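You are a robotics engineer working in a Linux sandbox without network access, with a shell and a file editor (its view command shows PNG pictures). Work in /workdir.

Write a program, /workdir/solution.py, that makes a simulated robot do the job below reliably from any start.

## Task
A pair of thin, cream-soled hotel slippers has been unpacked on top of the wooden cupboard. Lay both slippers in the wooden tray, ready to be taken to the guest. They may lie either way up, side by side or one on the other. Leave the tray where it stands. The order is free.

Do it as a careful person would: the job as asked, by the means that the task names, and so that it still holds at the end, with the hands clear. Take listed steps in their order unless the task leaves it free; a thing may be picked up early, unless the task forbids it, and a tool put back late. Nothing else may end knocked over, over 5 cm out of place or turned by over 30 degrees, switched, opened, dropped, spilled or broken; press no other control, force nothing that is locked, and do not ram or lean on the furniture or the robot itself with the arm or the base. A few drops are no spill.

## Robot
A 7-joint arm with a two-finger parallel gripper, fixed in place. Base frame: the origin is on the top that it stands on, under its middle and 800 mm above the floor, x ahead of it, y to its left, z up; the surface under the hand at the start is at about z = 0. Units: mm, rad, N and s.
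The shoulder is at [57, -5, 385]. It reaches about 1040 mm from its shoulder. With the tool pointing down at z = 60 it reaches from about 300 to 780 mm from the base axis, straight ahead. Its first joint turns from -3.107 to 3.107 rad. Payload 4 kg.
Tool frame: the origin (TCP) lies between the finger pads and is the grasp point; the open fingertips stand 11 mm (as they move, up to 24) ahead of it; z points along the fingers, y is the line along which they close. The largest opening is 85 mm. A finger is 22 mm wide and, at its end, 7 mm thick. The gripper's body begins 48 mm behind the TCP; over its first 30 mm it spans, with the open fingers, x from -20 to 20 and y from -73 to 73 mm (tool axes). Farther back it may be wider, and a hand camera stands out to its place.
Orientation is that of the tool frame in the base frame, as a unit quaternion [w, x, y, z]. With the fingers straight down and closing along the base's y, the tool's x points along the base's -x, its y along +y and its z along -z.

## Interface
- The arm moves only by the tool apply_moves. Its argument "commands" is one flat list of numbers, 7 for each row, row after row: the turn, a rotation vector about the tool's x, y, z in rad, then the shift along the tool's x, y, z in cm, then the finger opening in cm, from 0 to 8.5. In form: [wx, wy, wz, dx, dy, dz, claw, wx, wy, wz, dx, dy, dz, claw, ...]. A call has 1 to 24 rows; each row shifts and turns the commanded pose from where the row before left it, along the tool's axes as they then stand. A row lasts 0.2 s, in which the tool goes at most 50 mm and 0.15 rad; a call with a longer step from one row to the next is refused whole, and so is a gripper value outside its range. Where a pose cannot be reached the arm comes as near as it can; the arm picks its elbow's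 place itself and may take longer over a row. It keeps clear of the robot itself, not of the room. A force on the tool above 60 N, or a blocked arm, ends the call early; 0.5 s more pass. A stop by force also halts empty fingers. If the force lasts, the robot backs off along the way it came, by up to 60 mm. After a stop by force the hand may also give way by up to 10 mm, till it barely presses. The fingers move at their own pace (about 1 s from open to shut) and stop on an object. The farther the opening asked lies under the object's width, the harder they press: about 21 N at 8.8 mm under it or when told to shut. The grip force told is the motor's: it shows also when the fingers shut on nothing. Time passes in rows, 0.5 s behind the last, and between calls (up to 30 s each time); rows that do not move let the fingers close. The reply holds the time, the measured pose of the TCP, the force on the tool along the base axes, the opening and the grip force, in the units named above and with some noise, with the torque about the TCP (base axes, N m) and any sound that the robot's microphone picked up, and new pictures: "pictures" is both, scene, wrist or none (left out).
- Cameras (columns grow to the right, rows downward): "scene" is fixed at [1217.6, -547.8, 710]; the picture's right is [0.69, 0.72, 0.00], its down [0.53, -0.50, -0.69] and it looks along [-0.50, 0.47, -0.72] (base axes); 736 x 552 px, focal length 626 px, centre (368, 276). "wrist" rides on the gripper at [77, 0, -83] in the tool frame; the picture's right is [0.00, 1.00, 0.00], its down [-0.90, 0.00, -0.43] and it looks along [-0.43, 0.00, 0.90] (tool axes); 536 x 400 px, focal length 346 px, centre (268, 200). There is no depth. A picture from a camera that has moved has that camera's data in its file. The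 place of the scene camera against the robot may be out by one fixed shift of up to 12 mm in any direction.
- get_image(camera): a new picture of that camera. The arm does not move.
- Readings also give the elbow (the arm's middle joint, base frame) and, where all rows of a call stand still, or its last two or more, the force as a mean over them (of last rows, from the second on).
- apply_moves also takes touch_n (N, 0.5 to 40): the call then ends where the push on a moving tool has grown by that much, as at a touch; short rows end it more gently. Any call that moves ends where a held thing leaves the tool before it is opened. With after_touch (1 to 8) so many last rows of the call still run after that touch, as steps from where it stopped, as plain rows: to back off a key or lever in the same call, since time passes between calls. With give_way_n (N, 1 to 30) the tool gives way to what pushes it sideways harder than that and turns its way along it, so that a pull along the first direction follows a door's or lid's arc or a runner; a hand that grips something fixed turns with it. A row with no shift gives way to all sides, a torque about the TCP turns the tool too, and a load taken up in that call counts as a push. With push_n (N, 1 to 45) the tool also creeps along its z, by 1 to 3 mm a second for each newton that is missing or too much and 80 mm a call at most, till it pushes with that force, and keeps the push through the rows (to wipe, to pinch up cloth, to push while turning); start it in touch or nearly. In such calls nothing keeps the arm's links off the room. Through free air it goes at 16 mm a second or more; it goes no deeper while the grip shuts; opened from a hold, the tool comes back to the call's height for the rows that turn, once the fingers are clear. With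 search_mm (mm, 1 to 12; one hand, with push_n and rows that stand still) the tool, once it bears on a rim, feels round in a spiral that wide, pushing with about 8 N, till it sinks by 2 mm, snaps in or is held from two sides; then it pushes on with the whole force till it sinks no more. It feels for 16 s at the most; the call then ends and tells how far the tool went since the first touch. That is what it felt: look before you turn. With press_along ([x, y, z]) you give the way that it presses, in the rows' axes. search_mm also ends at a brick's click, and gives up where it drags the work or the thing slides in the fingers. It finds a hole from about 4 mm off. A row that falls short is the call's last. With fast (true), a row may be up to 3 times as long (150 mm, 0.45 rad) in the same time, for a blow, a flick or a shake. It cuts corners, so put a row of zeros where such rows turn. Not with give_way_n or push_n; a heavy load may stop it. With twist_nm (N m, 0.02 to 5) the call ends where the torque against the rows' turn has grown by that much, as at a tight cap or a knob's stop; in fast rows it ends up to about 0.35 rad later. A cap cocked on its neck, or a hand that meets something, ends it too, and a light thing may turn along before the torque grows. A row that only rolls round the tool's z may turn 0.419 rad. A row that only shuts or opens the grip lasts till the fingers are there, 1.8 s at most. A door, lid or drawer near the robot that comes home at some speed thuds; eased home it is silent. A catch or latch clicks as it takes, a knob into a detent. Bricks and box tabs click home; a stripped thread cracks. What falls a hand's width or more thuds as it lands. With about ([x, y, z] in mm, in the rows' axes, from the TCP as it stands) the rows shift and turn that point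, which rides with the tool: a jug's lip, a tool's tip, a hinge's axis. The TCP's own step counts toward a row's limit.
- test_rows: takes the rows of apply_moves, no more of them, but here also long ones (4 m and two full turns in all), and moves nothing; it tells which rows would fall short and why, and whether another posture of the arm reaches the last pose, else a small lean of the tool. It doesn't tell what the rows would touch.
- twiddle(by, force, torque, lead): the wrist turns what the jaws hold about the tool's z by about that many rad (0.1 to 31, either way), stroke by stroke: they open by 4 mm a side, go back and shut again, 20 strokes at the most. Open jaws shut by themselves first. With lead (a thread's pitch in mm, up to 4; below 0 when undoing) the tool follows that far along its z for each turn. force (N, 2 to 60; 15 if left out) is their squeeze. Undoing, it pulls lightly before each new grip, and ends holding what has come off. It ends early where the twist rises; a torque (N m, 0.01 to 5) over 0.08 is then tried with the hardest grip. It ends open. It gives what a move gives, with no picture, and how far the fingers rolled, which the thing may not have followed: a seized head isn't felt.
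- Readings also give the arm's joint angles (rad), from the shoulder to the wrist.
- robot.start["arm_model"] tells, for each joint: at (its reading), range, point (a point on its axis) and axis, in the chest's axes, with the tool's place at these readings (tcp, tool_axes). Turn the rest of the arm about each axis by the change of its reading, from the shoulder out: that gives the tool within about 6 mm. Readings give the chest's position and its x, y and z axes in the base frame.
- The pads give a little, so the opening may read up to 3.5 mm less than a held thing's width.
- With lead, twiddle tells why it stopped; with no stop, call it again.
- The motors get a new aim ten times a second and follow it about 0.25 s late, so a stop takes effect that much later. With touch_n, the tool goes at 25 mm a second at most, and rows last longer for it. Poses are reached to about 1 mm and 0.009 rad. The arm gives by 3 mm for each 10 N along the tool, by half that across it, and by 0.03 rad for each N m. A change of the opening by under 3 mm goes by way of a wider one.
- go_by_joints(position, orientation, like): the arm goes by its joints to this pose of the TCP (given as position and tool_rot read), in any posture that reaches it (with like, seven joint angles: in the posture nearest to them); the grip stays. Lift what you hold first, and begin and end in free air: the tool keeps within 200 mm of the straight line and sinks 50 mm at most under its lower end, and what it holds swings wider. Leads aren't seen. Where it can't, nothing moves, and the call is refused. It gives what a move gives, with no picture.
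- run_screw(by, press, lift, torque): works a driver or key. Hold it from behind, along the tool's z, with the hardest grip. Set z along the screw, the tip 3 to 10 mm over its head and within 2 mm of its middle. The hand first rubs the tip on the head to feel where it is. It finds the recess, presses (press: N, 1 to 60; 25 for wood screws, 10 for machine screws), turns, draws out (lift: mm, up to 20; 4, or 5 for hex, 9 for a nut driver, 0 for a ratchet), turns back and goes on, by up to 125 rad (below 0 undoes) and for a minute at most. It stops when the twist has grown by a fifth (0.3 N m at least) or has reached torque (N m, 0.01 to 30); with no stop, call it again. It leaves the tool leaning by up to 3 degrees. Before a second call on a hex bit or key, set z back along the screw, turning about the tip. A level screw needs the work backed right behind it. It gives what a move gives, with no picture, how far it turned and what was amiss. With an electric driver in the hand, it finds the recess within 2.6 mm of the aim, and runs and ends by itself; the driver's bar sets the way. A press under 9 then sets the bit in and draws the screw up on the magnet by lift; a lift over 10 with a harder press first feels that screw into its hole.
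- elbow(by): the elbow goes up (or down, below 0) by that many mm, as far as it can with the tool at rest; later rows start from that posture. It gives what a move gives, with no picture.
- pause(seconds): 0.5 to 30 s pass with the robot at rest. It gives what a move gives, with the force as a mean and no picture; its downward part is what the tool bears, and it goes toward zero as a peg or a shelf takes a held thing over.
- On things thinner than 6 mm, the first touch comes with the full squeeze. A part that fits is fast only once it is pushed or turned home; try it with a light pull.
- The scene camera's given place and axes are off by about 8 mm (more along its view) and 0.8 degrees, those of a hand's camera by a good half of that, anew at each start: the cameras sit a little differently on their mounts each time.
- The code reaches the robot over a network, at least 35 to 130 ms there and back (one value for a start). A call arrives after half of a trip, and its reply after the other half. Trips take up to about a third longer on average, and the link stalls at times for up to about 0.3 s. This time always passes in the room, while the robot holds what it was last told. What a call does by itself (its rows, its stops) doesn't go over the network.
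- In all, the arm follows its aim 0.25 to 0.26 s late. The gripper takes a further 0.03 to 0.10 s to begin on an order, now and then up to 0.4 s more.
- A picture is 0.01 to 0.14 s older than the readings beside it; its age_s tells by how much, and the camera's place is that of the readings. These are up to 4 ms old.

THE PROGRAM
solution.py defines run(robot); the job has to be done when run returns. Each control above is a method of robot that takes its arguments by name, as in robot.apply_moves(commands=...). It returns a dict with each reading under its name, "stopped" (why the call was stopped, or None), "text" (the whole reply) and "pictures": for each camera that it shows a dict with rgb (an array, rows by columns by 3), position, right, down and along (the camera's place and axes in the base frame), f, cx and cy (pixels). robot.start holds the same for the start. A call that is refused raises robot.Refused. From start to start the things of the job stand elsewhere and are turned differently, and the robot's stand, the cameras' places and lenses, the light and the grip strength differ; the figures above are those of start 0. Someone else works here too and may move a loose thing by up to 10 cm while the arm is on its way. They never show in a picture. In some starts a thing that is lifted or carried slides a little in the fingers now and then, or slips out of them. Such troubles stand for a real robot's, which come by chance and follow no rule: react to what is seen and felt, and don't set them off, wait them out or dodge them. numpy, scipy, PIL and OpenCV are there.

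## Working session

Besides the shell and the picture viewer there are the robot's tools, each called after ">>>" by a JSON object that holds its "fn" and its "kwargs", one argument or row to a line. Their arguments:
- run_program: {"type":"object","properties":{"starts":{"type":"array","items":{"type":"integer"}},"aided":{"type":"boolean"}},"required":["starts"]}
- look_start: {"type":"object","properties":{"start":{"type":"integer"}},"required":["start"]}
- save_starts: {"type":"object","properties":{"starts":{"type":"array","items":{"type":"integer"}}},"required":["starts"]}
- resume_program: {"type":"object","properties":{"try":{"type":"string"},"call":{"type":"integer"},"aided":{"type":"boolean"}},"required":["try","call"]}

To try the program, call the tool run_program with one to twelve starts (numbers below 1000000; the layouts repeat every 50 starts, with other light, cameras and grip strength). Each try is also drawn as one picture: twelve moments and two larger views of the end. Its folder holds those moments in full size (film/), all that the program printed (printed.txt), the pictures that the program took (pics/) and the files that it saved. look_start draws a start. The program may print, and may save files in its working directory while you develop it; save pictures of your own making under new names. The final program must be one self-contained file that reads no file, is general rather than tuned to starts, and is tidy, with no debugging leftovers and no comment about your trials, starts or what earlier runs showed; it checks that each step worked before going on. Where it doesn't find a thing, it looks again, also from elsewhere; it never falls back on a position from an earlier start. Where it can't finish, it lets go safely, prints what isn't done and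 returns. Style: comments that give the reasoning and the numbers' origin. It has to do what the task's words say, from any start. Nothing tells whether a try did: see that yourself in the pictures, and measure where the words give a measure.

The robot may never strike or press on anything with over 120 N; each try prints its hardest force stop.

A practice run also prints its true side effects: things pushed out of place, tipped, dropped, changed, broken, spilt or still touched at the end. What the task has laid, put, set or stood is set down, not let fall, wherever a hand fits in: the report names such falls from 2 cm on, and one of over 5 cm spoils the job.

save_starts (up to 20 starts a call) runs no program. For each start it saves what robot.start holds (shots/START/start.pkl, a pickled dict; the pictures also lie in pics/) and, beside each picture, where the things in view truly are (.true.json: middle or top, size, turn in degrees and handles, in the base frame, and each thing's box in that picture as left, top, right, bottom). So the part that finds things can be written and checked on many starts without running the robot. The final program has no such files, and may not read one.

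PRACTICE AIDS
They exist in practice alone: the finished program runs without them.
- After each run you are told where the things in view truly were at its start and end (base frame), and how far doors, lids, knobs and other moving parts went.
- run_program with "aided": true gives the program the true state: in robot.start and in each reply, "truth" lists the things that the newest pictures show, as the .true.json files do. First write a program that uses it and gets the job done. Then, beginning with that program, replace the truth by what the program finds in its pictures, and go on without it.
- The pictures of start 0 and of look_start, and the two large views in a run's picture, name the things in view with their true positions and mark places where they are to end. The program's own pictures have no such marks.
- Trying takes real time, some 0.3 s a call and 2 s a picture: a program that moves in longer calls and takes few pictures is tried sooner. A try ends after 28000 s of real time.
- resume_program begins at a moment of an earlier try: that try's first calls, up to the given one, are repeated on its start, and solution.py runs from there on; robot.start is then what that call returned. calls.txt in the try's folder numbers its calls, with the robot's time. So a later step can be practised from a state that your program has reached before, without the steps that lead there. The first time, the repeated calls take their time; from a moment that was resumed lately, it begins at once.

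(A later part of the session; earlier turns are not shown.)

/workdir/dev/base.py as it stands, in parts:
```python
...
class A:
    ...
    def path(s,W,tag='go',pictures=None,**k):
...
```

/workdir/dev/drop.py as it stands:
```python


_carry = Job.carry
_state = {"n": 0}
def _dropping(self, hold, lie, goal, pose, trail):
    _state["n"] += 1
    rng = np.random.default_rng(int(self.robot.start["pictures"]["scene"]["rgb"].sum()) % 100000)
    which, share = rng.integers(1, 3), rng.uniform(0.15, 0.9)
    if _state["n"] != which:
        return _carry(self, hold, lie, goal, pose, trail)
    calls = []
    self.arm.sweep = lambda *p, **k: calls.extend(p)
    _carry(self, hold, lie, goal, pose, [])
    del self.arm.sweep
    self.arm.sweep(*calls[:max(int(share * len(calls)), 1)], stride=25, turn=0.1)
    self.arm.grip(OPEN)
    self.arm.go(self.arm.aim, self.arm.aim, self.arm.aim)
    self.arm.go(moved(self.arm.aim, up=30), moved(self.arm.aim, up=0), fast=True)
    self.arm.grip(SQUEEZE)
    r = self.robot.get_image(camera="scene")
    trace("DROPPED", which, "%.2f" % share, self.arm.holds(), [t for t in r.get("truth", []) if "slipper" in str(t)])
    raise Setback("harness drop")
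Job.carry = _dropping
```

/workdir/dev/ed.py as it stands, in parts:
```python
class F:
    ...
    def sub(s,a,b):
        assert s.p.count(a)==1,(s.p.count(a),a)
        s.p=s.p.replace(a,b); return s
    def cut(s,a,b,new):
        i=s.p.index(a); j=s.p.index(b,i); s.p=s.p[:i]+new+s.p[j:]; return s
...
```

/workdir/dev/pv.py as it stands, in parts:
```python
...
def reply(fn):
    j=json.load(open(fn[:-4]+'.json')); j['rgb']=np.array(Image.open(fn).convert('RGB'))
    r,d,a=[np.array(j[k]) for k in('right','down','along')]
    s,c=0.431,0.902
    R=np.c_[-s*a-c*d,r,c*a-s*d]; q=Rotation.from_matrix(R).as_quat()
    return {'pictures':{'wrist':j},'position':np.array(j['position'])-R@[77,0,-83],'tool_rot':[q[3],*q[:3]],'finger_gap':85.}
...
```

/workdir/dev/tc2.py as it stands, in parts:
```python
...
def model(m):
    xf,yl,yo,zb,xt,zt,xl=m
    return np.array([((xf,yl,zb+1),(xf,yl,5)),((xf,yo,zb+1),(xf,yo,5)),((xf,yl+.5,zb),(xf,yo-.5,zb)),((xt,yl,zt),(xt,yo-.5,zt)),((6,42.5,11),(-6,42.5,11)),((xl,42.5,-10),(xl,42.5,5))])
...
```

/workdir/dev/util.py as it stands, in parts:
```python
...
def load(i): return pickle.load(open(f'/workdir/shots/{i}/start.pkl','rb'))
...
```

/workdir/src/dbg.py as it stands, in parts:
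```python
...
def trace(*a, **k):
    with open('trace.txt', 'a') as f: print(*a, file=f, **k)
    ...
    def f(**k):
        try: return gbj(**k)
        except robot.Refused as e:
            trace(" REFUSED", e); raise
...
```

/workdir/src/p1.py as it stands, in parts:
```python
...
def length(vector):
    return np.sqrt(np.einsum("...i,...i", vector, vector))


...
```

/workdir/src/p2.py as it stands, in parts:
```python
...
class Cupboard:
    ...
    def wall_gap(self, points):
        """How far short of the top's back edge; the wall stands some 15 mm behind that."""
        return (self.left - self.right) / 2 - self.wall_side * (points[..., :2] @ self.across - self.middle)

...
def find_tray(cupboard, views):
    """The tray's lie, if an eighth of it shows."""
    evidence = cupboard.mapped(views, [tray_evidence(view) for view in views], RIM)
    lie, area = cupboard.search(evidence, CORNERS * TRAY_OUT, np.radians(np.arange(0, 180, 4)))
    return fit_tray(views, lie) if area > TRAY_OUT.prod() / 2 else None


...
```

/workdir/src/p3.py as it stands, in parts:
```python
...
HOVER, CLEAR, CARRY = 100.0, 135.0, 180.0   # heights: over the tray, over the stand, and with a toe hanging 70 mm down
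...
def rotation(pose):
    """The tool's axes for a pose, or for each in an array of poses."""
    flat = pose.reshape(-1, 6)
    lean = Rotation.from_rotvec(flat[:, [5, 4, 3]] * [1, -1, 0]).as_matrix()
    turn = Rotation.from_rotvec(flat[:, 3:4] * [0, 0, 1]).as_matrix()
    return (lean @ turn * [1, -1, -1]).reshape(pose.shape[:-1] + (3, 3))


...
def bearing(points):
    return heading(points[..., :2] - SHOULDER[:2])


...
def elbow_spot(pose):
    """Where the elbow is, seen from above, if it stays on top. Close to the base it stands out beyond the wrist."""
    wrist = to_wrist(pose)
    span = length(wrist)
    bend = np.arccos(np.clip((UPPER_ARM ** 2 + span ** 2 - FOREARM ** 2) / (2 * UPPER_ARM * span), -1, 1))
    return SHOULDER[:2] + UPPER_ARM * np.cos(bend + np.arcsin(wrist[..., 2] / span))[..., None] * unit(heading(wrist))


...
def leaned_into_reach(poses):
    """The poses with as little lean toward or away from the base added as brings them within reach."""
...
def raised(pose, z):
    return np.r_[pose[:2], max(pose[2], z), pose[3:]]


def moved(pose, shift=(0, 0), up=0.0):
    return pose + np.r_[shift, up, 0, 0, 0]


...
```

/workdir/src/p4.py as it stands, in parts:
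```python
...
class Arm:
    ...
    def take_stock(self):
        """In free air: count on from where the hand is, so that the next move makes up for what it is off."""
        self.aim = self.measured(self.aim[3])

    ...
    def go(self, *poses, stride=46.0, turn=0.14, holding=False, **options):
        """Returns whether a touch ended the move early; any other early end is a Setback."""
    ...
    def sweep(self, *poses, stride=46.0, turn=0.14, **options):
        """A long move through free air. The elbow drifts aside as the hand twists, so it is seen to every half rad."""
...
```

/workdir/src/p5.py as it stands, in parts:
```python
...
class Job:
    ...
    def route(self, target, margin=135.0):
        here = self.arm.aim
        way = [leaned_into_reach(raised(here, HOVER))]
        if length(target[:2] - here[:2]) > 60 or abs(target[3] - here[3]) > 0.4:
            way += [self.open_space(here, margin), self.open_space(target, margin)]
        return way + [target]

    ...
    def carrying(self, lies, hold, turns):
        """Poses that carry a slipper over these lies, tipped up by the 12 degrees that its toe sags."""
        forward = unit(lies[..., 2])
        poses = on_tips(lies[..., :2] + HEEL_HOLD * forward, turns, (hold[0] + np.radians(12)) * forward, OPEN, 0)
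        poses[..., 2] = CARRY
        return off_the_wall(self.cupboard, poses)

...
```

```bash
cd /workdir && cat > dev/ik.py <<'E'
exec(open('src/p1.py').read()+open('src/p2.py').read()+open('src/p3.py').read())
import json
np.set_printoptions(precision=2,suppress=True,linewidth=200)
D=[json.load(open(f'runs/034_start{s}/log.json')) for s in (1,3)]
def chain(M,q):
    R,t=np.eye(3),np.array([0,0,384.7]); P=[];A=[]
    for p,a,d in zip(np.array(M['point']),np.array(M['axis']),q-M['at']):
        P.append(R@p+t);A.append(R@a)
        r=cv2.Rodrigues(a*d)[0]; t=t+R@(p-r@p); R=R@r
    return np.array(P),np.array(A),R@M['tcp']+t,R@np.array(M['tool_axes']).T
def follow(M,q,way,W=np.ones(7),lam=0.02,L=300.,k=0.,ref=None,iters=3):
    lo,hi=np.array(M['range']).T
    for pose in way:
        goal=rotation(pose)
        for it in range(iters):
            P,A,tcp,R=chain(M,q)
            J=np.vstack([np.cross(A,tcp-P).T/L,A.T])
            e=np.r_[(pose[:3]-tcp)/L,cv2.Rodrigues(goal@R.T)[0].ravel()]
            Jw=J/W; G=Jw.T@np.linalg.inv(Jw@J.T+lam**2*np.eye(6))
            dq=G@e
            if it==0 and np.any(k): z=k*(ref-q); dq+=z-G@(J@z)
            q=np.clip(q+dq,lo,hi)
    return q
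def steps(a,b):
    ch=b-a; n=int(max(length(ch[:3])/46,length(ch[3:])/.14))+1
    return np.linspace(a,b,n+1)[1:]
CASES=[(d['model'],a,b) for d in D for a,b in zip(d['log'],d['log'][1:]) if b['tag']=='go']
def errs(**kw):
    out=[]
    for M,a,b in CASES:
        q=follow(M,np.array(a['q']),steps(np.array(a['aim']),np.array(b['aim'])),**kw)
        out.append((chain(M,q)[0][3]-b['elbow'],q))
    return out
if __name__=='__main__':
    for (M,a,b),(e,q) in zip(CASES,errs()):
        print(np.array(a['q']),np.array(b['q']),q[[2,4,5,6]],'%4.0f'%length(e),'stray %4.0f'%length(np.array(b['elbow'][:2])-elbow_spot(np.array(b['aim']))))
E
python3 dev/ik.py
```

```text
[ 0.1   0.59 -0.57  1.51  0.34  1.13  2.41] [ 0.33  0.71  0.5   2.16 -0.91  0.4  -0.87] [ 0.51 -0.92  0.41 -0.85]    3 stray   90
[-0.29  0.71 -0.37  2.13  0.77  0.35 -2.48] [-0.29  0.78 -0.67  2.47  1.25  0.57 -1.46] [-0.66  1.24  0.57 -1.45]    2 stray  141
[-0.29  0.78 -0.67  2.47  1.25  0.57 -1.46] [-0.68  0.53 -0.61  2.34  1.94  0.39 -1.92] [-0.6   1.94  0.39 -1.93]    4 stray   97
[-0.68  0.53 -0.61  2.34  1.94  0.39 -1.92] [-0.88  0.5  -0.1   2.46  2.77 -0.4   0.54] [-0.2   2.88 -0.38  0.4 ]   16 stray   23
[-0.88  0.5  -0.1   2.46  2.77 -0.4   0.54] [-0.75  0.78 -0.57  2.41  2.07  0.26 -0.12] [-0.58  2.09  0.26 -0.12]    7 stray  122
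[-0.75  0.78 -0.57  2.41  2.07  0.26 -0.12] [ 0.1   0.77  0.67  1.84  2.02 -0.69 -2.11] [ 0.63  2.04 -0.67 -2.12]    7 stray  116
[-0.31  0.68  0.02  1.82  2.68 -0.4  -2.65] [-0.09  0.52  0.25  2.04  2.71 -0.41 -2.27] [ 0.07  2.93 -0.39 -2.47]   27 stray   32
[-0.09  0.52  0.25  2.04  2.71 -0.41 -2.27] [ 0.04  0.63  0.01  2.45  2.64 -0.03 -1.9 ] [ 0.    2.79 -0.04 -2.05]    3 stray    4
[ 0.04  0.63  0.01  2.45  2.64 -0.03 -1.9 ] [ 0.62  0.62  0.68  2.51  2.53 -0.45 -2.56] [ 0.69  2.54 -0.47 -2.57]    3 stray  113
[ 0.62  0.62  0.68  2.51  2.53 -0.45 -2.56] [ 0.41  0.49  0.71  2.51  2.72 -0.41 -2.22] [ 0.7   2.74 -0.41 -2.25]    3 stray   97
[ 0.26  0.45  0.49  2.51  2.95 -0.37 -2.49] [-0.68  0.56 -0.27  2.36  2.93 -0.04 -1.63] [-0.28  3.   -0.04 -1.7 ]    6 stray   48
[-0.68  0.56 -0.27  2.36  2.93 -0.04 -1.63] [-0.54  0.73 -0.36  2.47  2.34  0.02 -2.06] [-0.38  2.42  0.03 -2.15]    4 stray   81
[-0.27  0.68  0.    2.48  1.55 -0.23 -1.26] [ 0.17  0.64  0.3   2.09  1.55 -0.06 -3.03] [ 0.46  1.65 -0.15 -3.05]   31 stray   47
[ 0.12  0.63  0.22  2.09  1.53 -0.01 -3.  ] [-0.07  0.64  0.66  2.3   1.54 -0.62 -1.43] [ 0.68  1.54 -0.63 -1.43]    5 stray  113
[-0.07  0.64  0.66  2.3   1.54 -0.62 -1.43] [-1.75  0.63 -0.91  2.46  0.26  0.26 -2.29] [ 1.57  1.94 -1.55 -3.05]  458 stray  159
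[-1.75  0.63 -0.91  2.46  0.26  0.26 -2.29] [-1.06  0.81 -1.04  2.08  1.11  0.78 -1.03] [-1.04  1.11  0.78 -1.03]    3 stray  199
[-1.06  0.81 -1.04  2.08  1.11  0.78 -1.03] [-0.25  0.72 -0.16  2.3   1.03 -0.13 -2.58] [-0.    1.26 -0.21 -2.83]   30 stray   37
[-0.25  0.72 -0.16  2.3   1.03 -0.13 -2.58] [-0.52  0.53 -0.81  2.45  0.92  0.88 -1.48] [-0.83  0.93  0.89 -1.51]    9 stray  127
[-0.52  0.53 -0.81  2.45  0.92  0.88 -1.48] [-1.24  0.93 -1.43  2.3   1.27  0.94  0.98] [-1.43  1.27  0.94  0.97]    5 stray  274
[-1.24  0.93 -1.43  2.3   1.27  0.94  0.98] [-0.64  0.63 -0.64  2.25  1.1   0.76 -1.94] [-0.65  1.11  0.77 -1.96]    3 stray  118
[-0.38  0.55 -0.27  2.25  0.9   0.56 -1.73] [-0.59  0.82 -0.76  1.73  0.79  0.8  -0.65] [-0.76  0.78  0.8  -0.64]    1 stray  143
[-0.59  0.82 -0.76  1.73  0.79  0.8  -0.65] [-0.2   0.67 -0.07  2.25  1.36  0.21 -1.45] [-0.2   1.4   0.28 -1.49]   23 stray   22
[-0.2   0.67 -0.07  2.25  1.36  0.21 -1.45] [-0.6   0.5  -0.62  2.48  0.71  0.31 -1.2 ] [-0.65  0.69  0.33 -1.18]    6 stray   96
[-0.6   0.5  -0.62  2.48  0.71  0.31 -1.2 ] [-0.71  0.75 -0.67  2.45  1.02  0.28 -0.81] [-0.66  1.01  0.27 -0.8 ]    5 stray  143
[-0.71  0.75 -0.67  2.45  1.02  0.28 -0.81] [-0.68  0.99 -1.29  2.01  1.17  1.15  1.38] [-1.3   1.17  1.16  1.37]    5 stray  250
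[-0.68  0.99 -1.29  2.01  1.17  1.15  1.38] [-0.83  0.55 -0.41  2.46  0.52  0.19 -1.59] [-0.42  0.53  0.2  -1.6 ]    3 stray   75
[-0.83  0.55 -0.41  2.46  0.52  0.19 -1.59] [-0.57  0.67 -0.31  2.46  2.22  0.19 -0.46] [-0.3   2.23  0.16 -0.48]    3 stray   64
[-0.57  0.67 -0.31  2.46  2.22  0.19 -0.46] [-0.76  0.59 -0.48  2.48  0.68  0.14 -2.13] [-0.48  0.63  0.15 -2.08]    4 stray   87
[-0.76  0.59 -0.48  2.48  0.68  0.14 -2.13] [-0.58  0.78 -0.64  1.89  1.31  0.49 -1.25] [-0.61  1.29  0.45 -1.23]    6 stray  125
[-0.58  0.78 -0.64  1.89  1.31  0.49 -1.25] [-1.46  0.58 -0.87  2.45  0.69  0.4  -1.43] [-0.87  0.69  0.41 -1.43]    1 stray  145
[-1.46  0.58 -0.87  2.45  0.69  0.4  -1.43] [-1.2   0.98 -1.32  2.25  1.42  0.86  0.99] [-1.34  1.42  0.89  0.98]   15 stray  260
[-1.2   0.98 -1.32  2.25  1.42  0.86  0.99] [-0.79  1.06 -1.04  1.78  1.36  0.99  0.06] [-1.04  1.36  0.97  0.06]    3 stray  211
[-0.79  1.06 -1.04  1.78  1.36  0.99  0.06] [-0.83  1.03 -0.93  2.32  1.95  0.91  1.16] [-0.94  1.93  0.91  1.18]    6 stray  216
[-0.61  0.85 -0.57  2.33  2.07  0.6   0.95] [-0.94  0.58 -0.56  2.44  0.79  0.5  -0.92] [-0.6   0.83  0.5  -0.97]    9 stray   99
[-0.94  0.58 -0.56  2.44  0.79  0.5  -0.92] [-0.39  0.53 -0.4   2.36  1.25  0.16 -1.2 ] [-0.33  1.25  0.13 -1.21]    9 stray   67
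[-0.39  0.53 -0.4   2.36  1.25  0.16 -1.2 ] [-0.67  0.89 -0.88  1.77  1.19  0.9   0.85] [-0.87  1.2   0.9   0.83]    4 stray  170
[-0.67  0.89 -0.88  1.77  1.19  0.9   0.85] [-0.43  0.59 -0.16  2.46  0.09  0.07 -2.04] [-0.17  0.19  0.06 -2.15]    3 stray   34
[-0.43  0.59 -0.16  2.46  0.09  0.07 -2.04] [-0.45  0.9  -1.01  2.44  1.13  0.89  0.84] [-0.98  1.13  0.86  0.84]   10 stray  217
[-0.45  0.9  -1.01  2.44  1.13  0.89  0.84] [-0.84  0.57 -0.72  2.45  1.76  0.22 -1.64] [-0.69  1.86  0.2  -1.72]    5 stray  120
[-0.84  0.57 -0.72  2.45  1.76  0.22 -1.64] [-0.82  0.54 -0.28  2.47  2.19 -0.25 -1.04] [-0.24  2.12 -0.26 -0.97]    8 stray   52
[ 0.15  0.41 -0.51  1.78  0.23  1.01  2.39] [ 0.24  0.68  0.35  2.13 -0.35  0.21  0.24] [ 0.35 -0.37  0.21  0.26]    3 stray   58
[-0.16  0.68 -0.2   2.11  0.93  0.34 -0.98] [-0.91  0.69 -0.93  2.21  1.21  0.66  1.68] [-0.95  1.21  0.68  1.68]    4 stray  170
[-0.91  0.69 -0.93  2.21  1.21  0.66  1.68] [-0.53  0.49 -0.4   2.16  0.46  0.27 -0.41] [-0.4   0.47  0.28 -0.41]    4 stray   62
[-0.53  0.49 -0.4   2.16  0.46  0.27 -0.41] [-0.54  0.38 -0.3   2.44 -0.04  0.25 -0.92] [-0.31 -0.02  0.26 -0.95]    4 stray   41
[-0.54  0.38 -0.3   2.44 -0.04  0.25 -0.92] [-0.62  0.85 -0.56  1.85  0.47  0.34 -0.25] [-0.54  0.44  0.34 -0.23]    4 stray  117
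[-0.62  0.85 -0.56  1.85  0.47  0.34 -0.25] [-0.59  0.48 -0.48  2.21  0.1   0.44 -0.79] [-0.47  0.08  0.45 -0.78]    2 stray   75
[-0.59  0.48 -0.48  2.21  0.1   0.44 -0.79] [-0.81  0.7  -0.87  2.46  1.23  0.54  0.96] [-0.89  1.22  0.55  0.97]    9 stray  158
[-0.39  0.52 -0.27  2.48  0.61  0.21  1.64] [-0.12  0.82  0.29  1.91 -1.18  0.38 -0.74] [ 0.28 -1.19  0.38 -0.73]    2 stray   54
[-0.58  0.86 -0.39  1.89  0.66  0.22 -2.42] [-0.69  0.9  -0.96  1.8   1.13  0.72 -0.89] [-0.96  1.11  0.73 -0.88]    2 stray  184
[-0.69  0.9  -0.96  1.8   1.13  0.72 -0.89] [-0.32  0.4  -0.45  2.47  0.47  0.32 -2.76] [-0.51  0.52  0.35 -2.81]    7 stray   65
[-0.32  0.4  -0.45  2.47  0.47  0.32 -2.76] [-1.04  0.6  -1.05  2.34  0.96  0.65 -1.01] [-1.06  0.95  0.67 -1.  ]    3 stray  168
[-1.04  0.6  -1.05  2.34  0.96  0.65 -1.01] [-0.8   0.58 -1.    2.46  1.02  0.65 -1.2 ] [-1.02  0.99  0.67 -1.17]    4 stray  159
[-0.8   0.58 -1.    2.46  1.02  0.65 -1.2 ] [-0.25  0.56 -0.12  2.25  1.26 -0.03 -2.62] [-0.14  1.3  -0.01 -2.65]    6 stray   27
[-0.25  0.56 -0.12  2.25  1.26 -0.03 -2.62] [-0.37  0.81 -0.63  2.48  1.29  0.48 -1.4 ] [-0.73  1.28  0.57 -1.38]   25 stray  139
[-0.37  0.81 -0.63  2.48  1.29  0.48 -1.4 ] [-0.54  0.66 -0.74  2.46  1.84  0.43 -1.83] [-0.63  1.83  0.34 -1.81]   29 stray  138
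[-0.54  0.66 -0.74  2.46  1.84  0.43 -1.83] [-0.6   0.84 -0.56  2.    1.36  0.5  -0.74] [-0.53  1.34  0.48 -0.72]    8 stray  123
[-0.6   0.84 -0.56  2.    1.36  0.5  -0.74] [-1.03  0.9  -0.91  2.1   0.93  0.35 -0.61] [-0.92  0.91  0.37 -0.6 ]    4 stray  191
[-0.42  0.65  0.    2.13 -1.07  0.44  1.28] [-0.52  0.59 -0.34  2.48 -1.33 -0.02  1.49] [-0.21 -1.28  0.05  1.44]   25 stray   67
[-0.52  0.59 -0.34  2.48 -1.33 -0.02  1.49] [ 0.03  0.75  0.59  1.91 -0.74  0.65  0.69] [ 0.76 -0.89  0.74  0.82]   40 stray  103
[-0.58  0.73 -0.32  1.88  0.36  0.54 -0.31] [-0.74  0.62 -0.2   2.49  0.41 -0.03 -0.27] [-0.19  0.44 -0.02 -0.31]    2 stray   43
[-0.93  0.66 -0.46  2.49 -1.34 -0.16  1.47] [-0.07  0.61  0.25  2.27 -0.95  0.38  1.08] [-0.82 -2.07 -0.44  2.22]  216 stray   43
[-0.59  0.67 -0.45  2.25  0.46  0.25 -0.31] [-0.18  0.52 -0.09  2.15 -0.35  0.11 -1.28] [-0.1  -0.31  0.11 -1.32]    1 stray   20
[-0.18  0.52 -0.09  2.15 -0.35  0.11 -1.28] [ 0.24  0.66  0.26  2.47  0.39 -0.03 -0.55] [ 0.26  0.43 -0.03 -0.57]    2 stray   42
[-0.07  0.66 -0.14  2.46 -1.45 -0.23  1.29] [-0.2   0.44 -0.18  2.29 -2.47 -0.18  0.19] [-0.17 -2.49 -0.17  0.22]    3 stray   32
[-0.2   0.44 -0.18  2.29 -2.47 -0.18  0.19] [-0.94  1.22 -1.17  1.84 -2.07 -0.76  2.48] [-1.18 -2.07 -0.77  2.48]    3 stray  246
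[-0.86  1.07 -0.94  1.84 -2.36 -0.59  2.71] [-1.01  0.71 -0.61  2.47 -2.26 -0.36  2.35] [-0.6  -2.26 -0.36  2.34]    5 stray  127
[-0.89  0.66 -0.44  2.47 -2.53 -0.29  2.64] [-0.68  0.71 -0.43  2.2  -2.38 -0.26  2.48] [-0.39 -2.48 -0.24  2.58]   10 stray   92
[-0.68  0.71 -0.43  2.2  -2.38 -0.26  2.48] [-0.48  0.69 -0.34  2.1  -2.1  -0.42  2.74] [-0.36 -2.08 -0.43  2.73]    7 stray   70
[-0.48  0.69 -0.34  2.1  -2.1  -0.42  2.74] [-0.91  1.09 -0.95  1.7  -2.38 -0.65  2.73] [-0.78 -2.64 -0.58  2.94]   45 stray  201
[-0.91  1.09 -0.95  1.7  -2.38 -0.65  2.73] [-0.84  0.52 -0.57  2.47 -2.19 -0.35  2.14] [-0.57 -2.19 -0.35  2.15]    2 stray   92
[-0.58  0.46 -0.22  2.47 -2.66 -0.23  2.65] [ 0.18  0.54  0.28  2.36 -2.34  0.06  2.27] [ 0.23 -2.54  0.05  2.47]    9 stray   41
[ 0.18  0.54  0.28  2.36 -2.34  0.06  2.27] [-0.93  1.07 -1.55  2.21 -1.92 -1.23  3.06] [-1.29 -2.07 -0.91  3.05]  110 stray  297
[-0.85  1.46 -1.89  2.21 -1.81 -1.72  2.9 ] [-1.22  1.6  -1.85  2.28 -1.4  -1.57  1.81] [-1.85 -1.41 -1.57  1.81]    2 stray  316
[-1.22  1.6  -1.85  2.28 -1.4  -1.57  1.81] [-0.86  1.57 -1.63  2.26 -1.48 -1.7   1.62] [-1.63 -1.48 -1.7   1.62]    2 stray  312
[-0.11  0.65 -0.07  2.29 -2.17 -0.16  2.11] [-0.2   0.65 -0.09  2.   -2.24 -0.32  2.18] [-0.13 -2.24 -0.35  2.19]    8 stray   21
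[-0.2   0.65 -0.09  2.   -2.24 -0.32  2.18] [-0.42  0.45 -0.64  2.27 -2.6  -0.55  2.56] [-0.65 -2.61 -0.55  2.59]    6 stray   87
[-0.42  0.45 -0.64  2.27 -2.6  -0.55  2.56] [-0.55  0.65 -0.61  1.97 -2.71 -0.52  0.8 ] [-0.33 -3.05 -0.48  1.15]   52 stray  109
[-0.51  0.63 -0.54  1.97 -2.81 -0.5   0.89] [-0.76  0.89 -0.81  2.1  -1.89 -0.51  2.24] [-0.77 -1.93 -0.47  2.27]   11 stray  176
[-0.53  0.76 -0.45  2.11 -2.35 -0.27  2.65] [-0.1   0.38  0.11  2.49 -2.28 -0.03  2.23] [ 0.09 -2.32 -0.05  2.27]    4 stray    3
[-0.39  0.4  -0.25  2.48 -1.68 -0.17  1.61] [-0.7   0.81 -0.82  1.69 -2.42 -0.96  2.53] [-0.48 -2.7  -0.84  2.76]   70 stray  151
```

```bash
cd /workdir && python3 - <<'E'
import sys; sys.path.insert(0,'dev')
from ed import F
with F('p1') as f:
    f.sub("from scipy import ndimage, optimize\n","from scipy import ndimage\n")
with F('p4') as f:
    f.sub("        self.wall_side = 0\n","        self.linkage = Linkage(robot.start)\n")
    f.sub('''class Arm:''','''class Linkage:
    """Foretells the arm's posture: it follows the tool with the least motion of its joints."""

    def __init__(self, start):
        self.model = {key: np.array(value) for key, value in start["arm_model"].items()}
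        self.chest = np.transpose(start["chest axes"]), np.array(start["chest position"])

    def chain(self, joints):
        """A point on each joint's axis, those axes, the TCP and the tool's axes."""
        model, (turn, shift), points, axes = self.model, self.chest, [], []
        for point, axis, angle in zip(model["point"], model["axis"], joints - model["at"]):
            points.append(turn @ point + shift)
            axes.append(turn @ axis)
            turn = turn @ cv2.Rodrigues(angle * axis)[0]
            shift = points[-1] - turn @ point
        return np.array(points), np.array(axes), turn @ model["tcp"] + shift, turn @ model["tool_axes"].T

    def reach(self, joints, pose):
        """The joints at a pose close by, the elbow's place, and the motion that leaves the tool still."""
        goal = rotation(pose)
        for _ in range(3):
            points, axes, tcp, tool = self.chain(joints)
            # A rad of the tool's turn is weighed like 300 mm, the length of the hand.
            rates = np.c_[np.cross(axes, tcp - points) / 300, axes]
            error = np.r_[(pose[:3] - tcp) / 300, cv2.Rodrigues(goal @ tool.T)[0].ravel()]
            joints = joints + rates @ np.linalg.solve(rates.T @ rates + 4e-4 * np.eye(6), error)
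        return joints, points[3], np.linalg.svd(rates)[0][:, 6]

    def slack(self, joints):
        """How far the joints that roll are from their limits."""
        return (self.model["range"][::2, 1] - np.abs(joints[::2])).min()

    def postures(self, joints, pose, way):
        """The postures, a quarter rad apart, through which the elbow swings one way round with the tool at rest."""
        swing = way * self.reach(joints, pose)[2]
        for _ in range(12):
            joints, _, onward = self.reach(joints + swing / 4, pose)
            swing = onward * np.sign(onward @ swing)
            if self.slack(joints) < 0.1:
                return
            yield joints

    def risk(self, joints, steps, cupboard):
        """How ill this posture suits these steps, in mm that the elbow comes too near the room's wall.

        It touches at 50 mm and is foretold to within 30, but only while no joint nears its limit.
        """
        worst = 0
        for step in steps:
            joints, elbow, _ = self.reach(joints, step)
            worst = max(worst, max(110 - cupboard.wall_gap(elbow), 0) + 60 * max(0.4 - self.slack(joints), 0)
                        + 30 * max(abs(joints[2]) - 0.8, 0))
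        return worst


class Arm:''')
    f.cut('''    def sweep(self''','''

def view_pose''','''    def ready_elbow(self, poses, cupboard):
        """In free air: swing the elbow to where it will pass the room's wall on the way through these poses."""
        joints, steps = np.array(self.reply["joint angles"]), self.steps(poses, 46, 0.14)
        least, best = self.linkage.risk(joints, steps, cupboard) - 10, []
        was = least + 10
        for way in (1, -1):
            swing = []
            for posture in self.linkage.postures(joints, self.aim, way):
                swing = swing + [posture]
                if 2 * len(swing) >= least:
                    break
                risk = self.linkage.risk(posture, steps, cupboard) + 2 * len(swing)
                if risk < least:
                    least, best = risk, swing
        was > 10 and trace("      risk %.0f > %.0f" % (was, least - 2 * len(best) + 10 * (not best)), len(best), joints)
        # The tool strays on the way between two postures, but by under 10 mm in hops this short.
        with contextlib.suppress(self.robot.Refused):
            for posture in best[::-3][::-1]:
                self.reply = self.robot.go_by_joints(position=self.reply["position"], orientation=self.reply["tool_rot"],
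                                                     like=posture.tolist())
                self.take_stock()
        best and trace("         got", np.array(self.reply["joint angles"]), "off %.2f" % np.abs(best[-1] - self.reply["joint angles"]).max())
''')
with F('p5') as f:
    f.sub('''    def travel(self''','''    def sweep(self, *poses, then=(), stride=46.0, turn=0.14, **options):
        """A long move through free air, in parts, since the elbow drifts aside as the hand twists."""
        way = np.array([self.arm.aim, *self.arm.steps(poses, stride, turn)])
        twist = np.cumsum(np.abs(np.diff(way[:, 3] - bearing(way))))
        parts = np.split(way[1:], np.flatnonzero(np.diff(twist // 1.5)) + 1)
        for part in parts:
            self.arm.ready_elbow([*part, *(then if part is parts[-1] else ())], self.cupboard)
            if self.arm.go(*part, stride=stride, turn=turn, **options):
                return True
        return False

    def travel(self''')
    f.sub('''        self.arm.sweep(*self.route(target, margin)[:-1])
        self.arm.go(target, target)
''','''        self.sweep(*self.route(target, margin), target, then=then)
        self.arm.ready_elbow(then, self.cupboard)
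''')
    f.sub("self.arm.sweep(*self.route(view_pose","self.sweep(*self.route(view_pose")
    f.sub("self.tray, self.arm.wall_side = find_tray(self.cupboard, [scene]), self.cupboard.wall_side","self.tray = find_tray(self.cupboard, [scene])")
    f.sub("        self.arm.wall_side = self.cupboard.wall_side\n","")
    f.sub("self.arm.sweep(*trail","self.sweep(*trail")
    f.sub("arm.sweep(*poses[~near]","self.sweep(*poses[~near]")
    f.sub("arm.sweep(*poses[near], touch_n","self.sweep(*poses[near], then=[pose], touch_n")
    f.sub("then=[entry, pose])","then=[entry, pose, leaned_into_reach(raised(pose, HOVER))])")
    f.sub('''        way = [*leaned_into_reach([low, moved(low, away)]), self.carrying(lie, hold, grasp[3])]
        arm.go(*way, stride=15, turn=0.06, holding=True)
''','''        way = [*leaned_into_reach([low, moved(low, away)]), self.carrying(lie, hold, grasp[3])]
        arm.go(*way[:2], stride=15, turn=0.06, holding=True)
        self.sweep(way[2], stride=15, turn=0.06, holding=True)
''')
E
sed -i 's/self.arm.sweep/self.sweep/g' dev/drop.py; sed -i 's/< 90:/< 95:/' src/dbg.py
cat > dev/lk.py <<'E'
exec(open('dev/ik.py').read().split("if __name__")[0]); exec(open('src/p4.py').read())
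import time
E=[];H=[]
for M,a,b in CASES:
    L=Linkage({'arm_model':M,'chest axes':np.eye(3),'chest position':[0,0,384.7]})
    q=np.array(a['q']); t0=time.time()
    st=steps(np.array(a['aim']),np.array(b['aim']))
    for s in st: q,e,_=L.reach(q,s)
    E.append(length(e-b['elbow'])); dt=(time.time()-t0)/len(st)
    q=np.array(b['q']); p=np.array(b['aim'])
    for way in (1,-1):
        P=[q]+list(L.postures(q,p,way))
        for u,v in zip(P,P[3:]):
            c=L.chain((u+v)/2); H.append((length(c[2]-p[:3]),np.degrees(length(cv2.Rodrigues(c[3]@rotation(p).T)[0].ravel())),length(L.chain(v)[2]-p[:3]),v[3],abs(v[1]),abs(v[5])))
print(np.percentile(E,[50,75,90,95]),dt); print(np.percentile(H,[50,90,99,100],axis=0))
E
python3 dev/lk.py; python3 -c "
import pickle;s=pickle.load(open('shots/24/start.pkl','rb'));print(s['chest axes'],s['chest position'],list(s))"
```

```text
[ 5.1   9.25 28.97 70.69] 0.0014820694923400879
[[ 6.74  1.27  0.    2.3   0.79  0.67]
 [11.53  2.13  0.    2.48  1.84  2.07]
 [13.45  2.35  0.    2.51  2.18  2.69]
 [14.64  2.46  0.12  2.51  2.32  2.98]]
[[1.0, 0.0, 0.0], [0.0, 1.0, 0.0], [0.0, 0.0, 1.0]] [0.1, 0.1, 384.7] ['stopped', 'text', 't', 'position', 'tool_rot', 'contact_force', 'wrist_torque', 'finger_gap', 'grip_force', 'joint angles', 'elbow', 'chest position', 'chest axes', 'pictures', 'arm_model']
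```

```bash
cd /workdir && wc -l src/*.py && cat dev/mk.sh && cat src/p4.py
```

```text
   39 src/dbg.py
  174 src/p1.py
  337 src/p2.py
  422 src/p3.py
  173 src/p4.py
  433 src/p5.py
 1578 total
cd /workdir; cat src/p1.py src/p2.py src/p3.py src/p4.py src/p5.py src/dbg.py $1 > solution.py; python3 -c "import ast;ast.parse(open('solution.py').read())"

# ---------------------------------------------------------------- moving

class Setback(Exception):
    """A step did not go as planned; the job goes on from a fresh look."""


class OutOfReach(Setback):
    """A step was given up before anything moved."""


class Stuck(Exception):
    """Going on would do more harm than stopping."""


class Linkage:
    """Foretells the arm's posture: it follows the tool with the least motion of its joints."""

    def __init__(self, start):
        self.model = {key: np.array(value) for key, value in start["arm_model"].items()}
        self.chest = np.transpose(start["chest axes"]), np.array(start["chest position"])

    def chain(self, joints):
        """A point on each joint's axis, those axes, the TCP and the tool's axes."""
        model, (turn, shift), points, axes = self.model, self.chest, [], []
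        for point, axis, angle in zip(model["point"], model["axis"], joints - model["at"]):
            points.append(turn @ point + shift)
            axes.append(turn @ axis)
            turn = turn @ cv2.Rodrigues(angle * axis)[0]
            shift = points[-1] - turn @ point
        return np.array(points), np.array(axes), turn @ model["tcp"] + shift, turn @ model["tool_axes"].T

    def reach(self, joints, pose):
        """The joints at a pose close by, the elbow's place, and the motion that leaves the tool still."""
        goal = rotation(pose)
        for _ in range(3):
            points, axes, tcp, tool = self.chain(joints)
            # A rad of the tool's turn is weighed like 300 mm, the length of the hand.
            rates = np.c_[np.cross(axes, tcp - points) / 300, axes]
            error = np.r_[(pose[:3] - tcp) / 300, cv2.Rodrigues(goal @ tool.T)[0].ravel()]
            joints = joints + rates @ np.linalg.solve(rates.T @ rates + 4e-4 * np.eye(6), error)
        return joints, points[3], np.linalg.svd(rates)[0][:, 6]

    def slack(self, joints):
        """How far the joints that roll are from their limits."""
        return (self.model["range"][::2, 1] - np.abs(joints[::2])).min()

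    def postures(self, joints, pose, way):
        """The postures, a quarter rad apart, through which the elbow swings one way round with the tool at rest."""
        swing = way * self.reach(joints, pose)[2]
        for _ in range(12):
            joints, _, onward = self.reach(joints + swing / 4, pose)
            swing = onward * np.sign(onward @ swing)
            if self.slack(joints) < 0.1:
                return
            yield joints

    def risk(self, joints, steps, cupboard):
        """How ill this posture suits these steps, in mm that the elbow comes too near the room's wall.

        It touches at 50 mm and is foretold to within 30, but only while no joint nears its limit.
        """
        worst = 0
        for step in steps:
            joints, elbow, _ = self.reach(joints, step)
            worst = max(worst, max(110 - cupboard.wall_gap(elbow), 0) + 60 * max(0.4 - self.slack(joints), 0)
                        + 30 * max(abs(joints[2]) - 0.8, 0))
        return worst


class Arm:
    """Moves the hand through poses and checks that it gets there."""

    def __init__(self, robot):
        self.robot, self.reply, self.opening = robot, robot.start, OPEN
        self.linkage = Linkage(robot.start)
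        # The last joint tells which way round the hand is wound.
        self.aim = self.measured(bearing(np.array(self.reply["position"])) + self.reply["joint angles"][6])

    def measured(self, near):
        return pose_of(self.reply["position"], tool_axes(self.reply), near)

    def take_stock(self):
        """In free air: count on from where the hand is, so that the next move makes up for what it is off."""
        self.aim = self.measured(self.aim[3])

    def steps(self, poses, stride, turn):
        """The poses after each row on the way through these; a pose given twice is a row at rest."""
        result, here = [], self.aim
        for pose in poses:
            change = pose - here
            count = int(max(length(change[:3]) / stride, length(change[3:]) / turn)) + 1
            result += list(np.linspace(here, pose, count + 1)[1:])
            here = pose
        return result

    def rows(self, steps):
        poses = np.array([self.aim, *steps])
        axes = Rotation.from_matrix(rotation(poses))
        back = axes[:-1].inv()
        return np.c_[(back * axes[1:]).as_rotvec(), back.apply(np.diff(poses[:, :3], axis=0)) / 10,
                     np.full(len(steps), self.opening / 10)].ravel().tolist()

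    def can(self, poses):
        """Whether the robot finds that it can follow these poses without meeting itself or a limit."""
        steps = self.steps(poses, 400, 0.9)
        return len(steps) > 24 or not self.robot.test_rows(commands=self.rows(steps)).get("would fall short")

    def go(self, *poses, stride=46.0, turn=0.14, holding=False, **options):
        """Returns whether a touch ended the move early; any other early end is a Setback."""
        steps = self.steps(poses, stride, turn)
        while steps:
            now, steps = steps[:24], steps[24:]
            self.reply = self.robot.apply_moves(commands=self.rows(now), **options)
            before, self.aim = self.aim, now[-1]
            trace_move(self, holding)
            stopped = self.reply["stopped"] or ""
            if stopped or "out of reach" in self.reply["text"]:
                "as much as was" in stopped or trace("   stop:", stopped or self.reply["text"][self.reply["text"].find("out of reach"):][:150])
                self.aim = self.measured((before[3] + now[-1][3]) / 2)
                if "as much as was asked" in stopped:
                    return True
                if "left the tool" not in stopped or holding:
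                    raise Setback(stopped or "a pose was out of reach")
                # Fingertips that leave a sole count as losing it. Nothing is amiss: go on from the nearest row.
                nearest = np.argmin([length((step - self.aim) * [1, 1, 1, 100, 100, 100]) for step in now])
                steps = self.steps([now[min(nearest + 1, len(now) - 1)]], stride, turn) + now[nearest + 2:] + steps
        if holding and not self.holds():
            raise Setback("the slipper slipped out")
        return False

    def grip(self, opening):
        self.opening = opening
        self.reply = self.robot.apply_moves(commands=self.rows([self.aim]))

    def holds(self):
        """Empty fingers reach the opening asked for, and then press with nothing."""
        return self.opening + 2 < self.reply["finger_gap"] and self.reply["grip_force"] > 6

    def ready_elbow(self, poses, cupboard):
        """In free air: swing the elbow to where it will pass the room's wall on the way through these poses."""
        joints, steps = np.array(self.reply["joint angles"]), self.steps(poses, 46, 0.14)
        least, best = self.linkage.risk(joints, steps, cupboard) - 10, []
        was = least + 10
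        for way in (1, -1):
            swing = []
            for posture in self.linkage.postures(joints, self.aim, way):
                swing = swing + [posture]
                if 2 * len(swing) >= least:
                    break
                risk = self.linkage.risk(posture, steps, cupboard) + 2 * len(swing)
                if risk < least:
                    least, best = risk, swing
        was > 10 and trace("      risk %.0f > %.0f" % (was, least - 2 * len(best) + 10 * (not best)), len(best), joints)
        # The tool strays on the way between two postures, but by under 10 mm in hops this short.
        with contextlib.suppress(self.robot.Refused):
            for posture in best[::-3][::-1]:
                self.reply = self.robot.go_by_joints(position=self.reply["position"], orientation=self.reply["tool_rot"],
                                                     like=posture.tolist())
                self.take_stock()
        best and trace("         got", np.array(self.reply["joint angles"]), "off %.2f" % np.abs(best[-1] - self.reply["joint angles"]).max())


def view_pose(spot, height):
    """The pose that shows a spot from this height, a little above the picture's middle, clear of the fingers."""
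    turn = bearing(spot)
    for lean in np.radians(np.arange(0, 50, 2.5)):
        pose = np.r_[spot + unit(turn) * height * np.tan(np.radians(20.5) - lean), height, turn, lean * unit(turn)]
        pose[:3] -= rotation(pose) @ [77, 0, -83]
        if stretch(pose) < 680:
            break
    return pose
```

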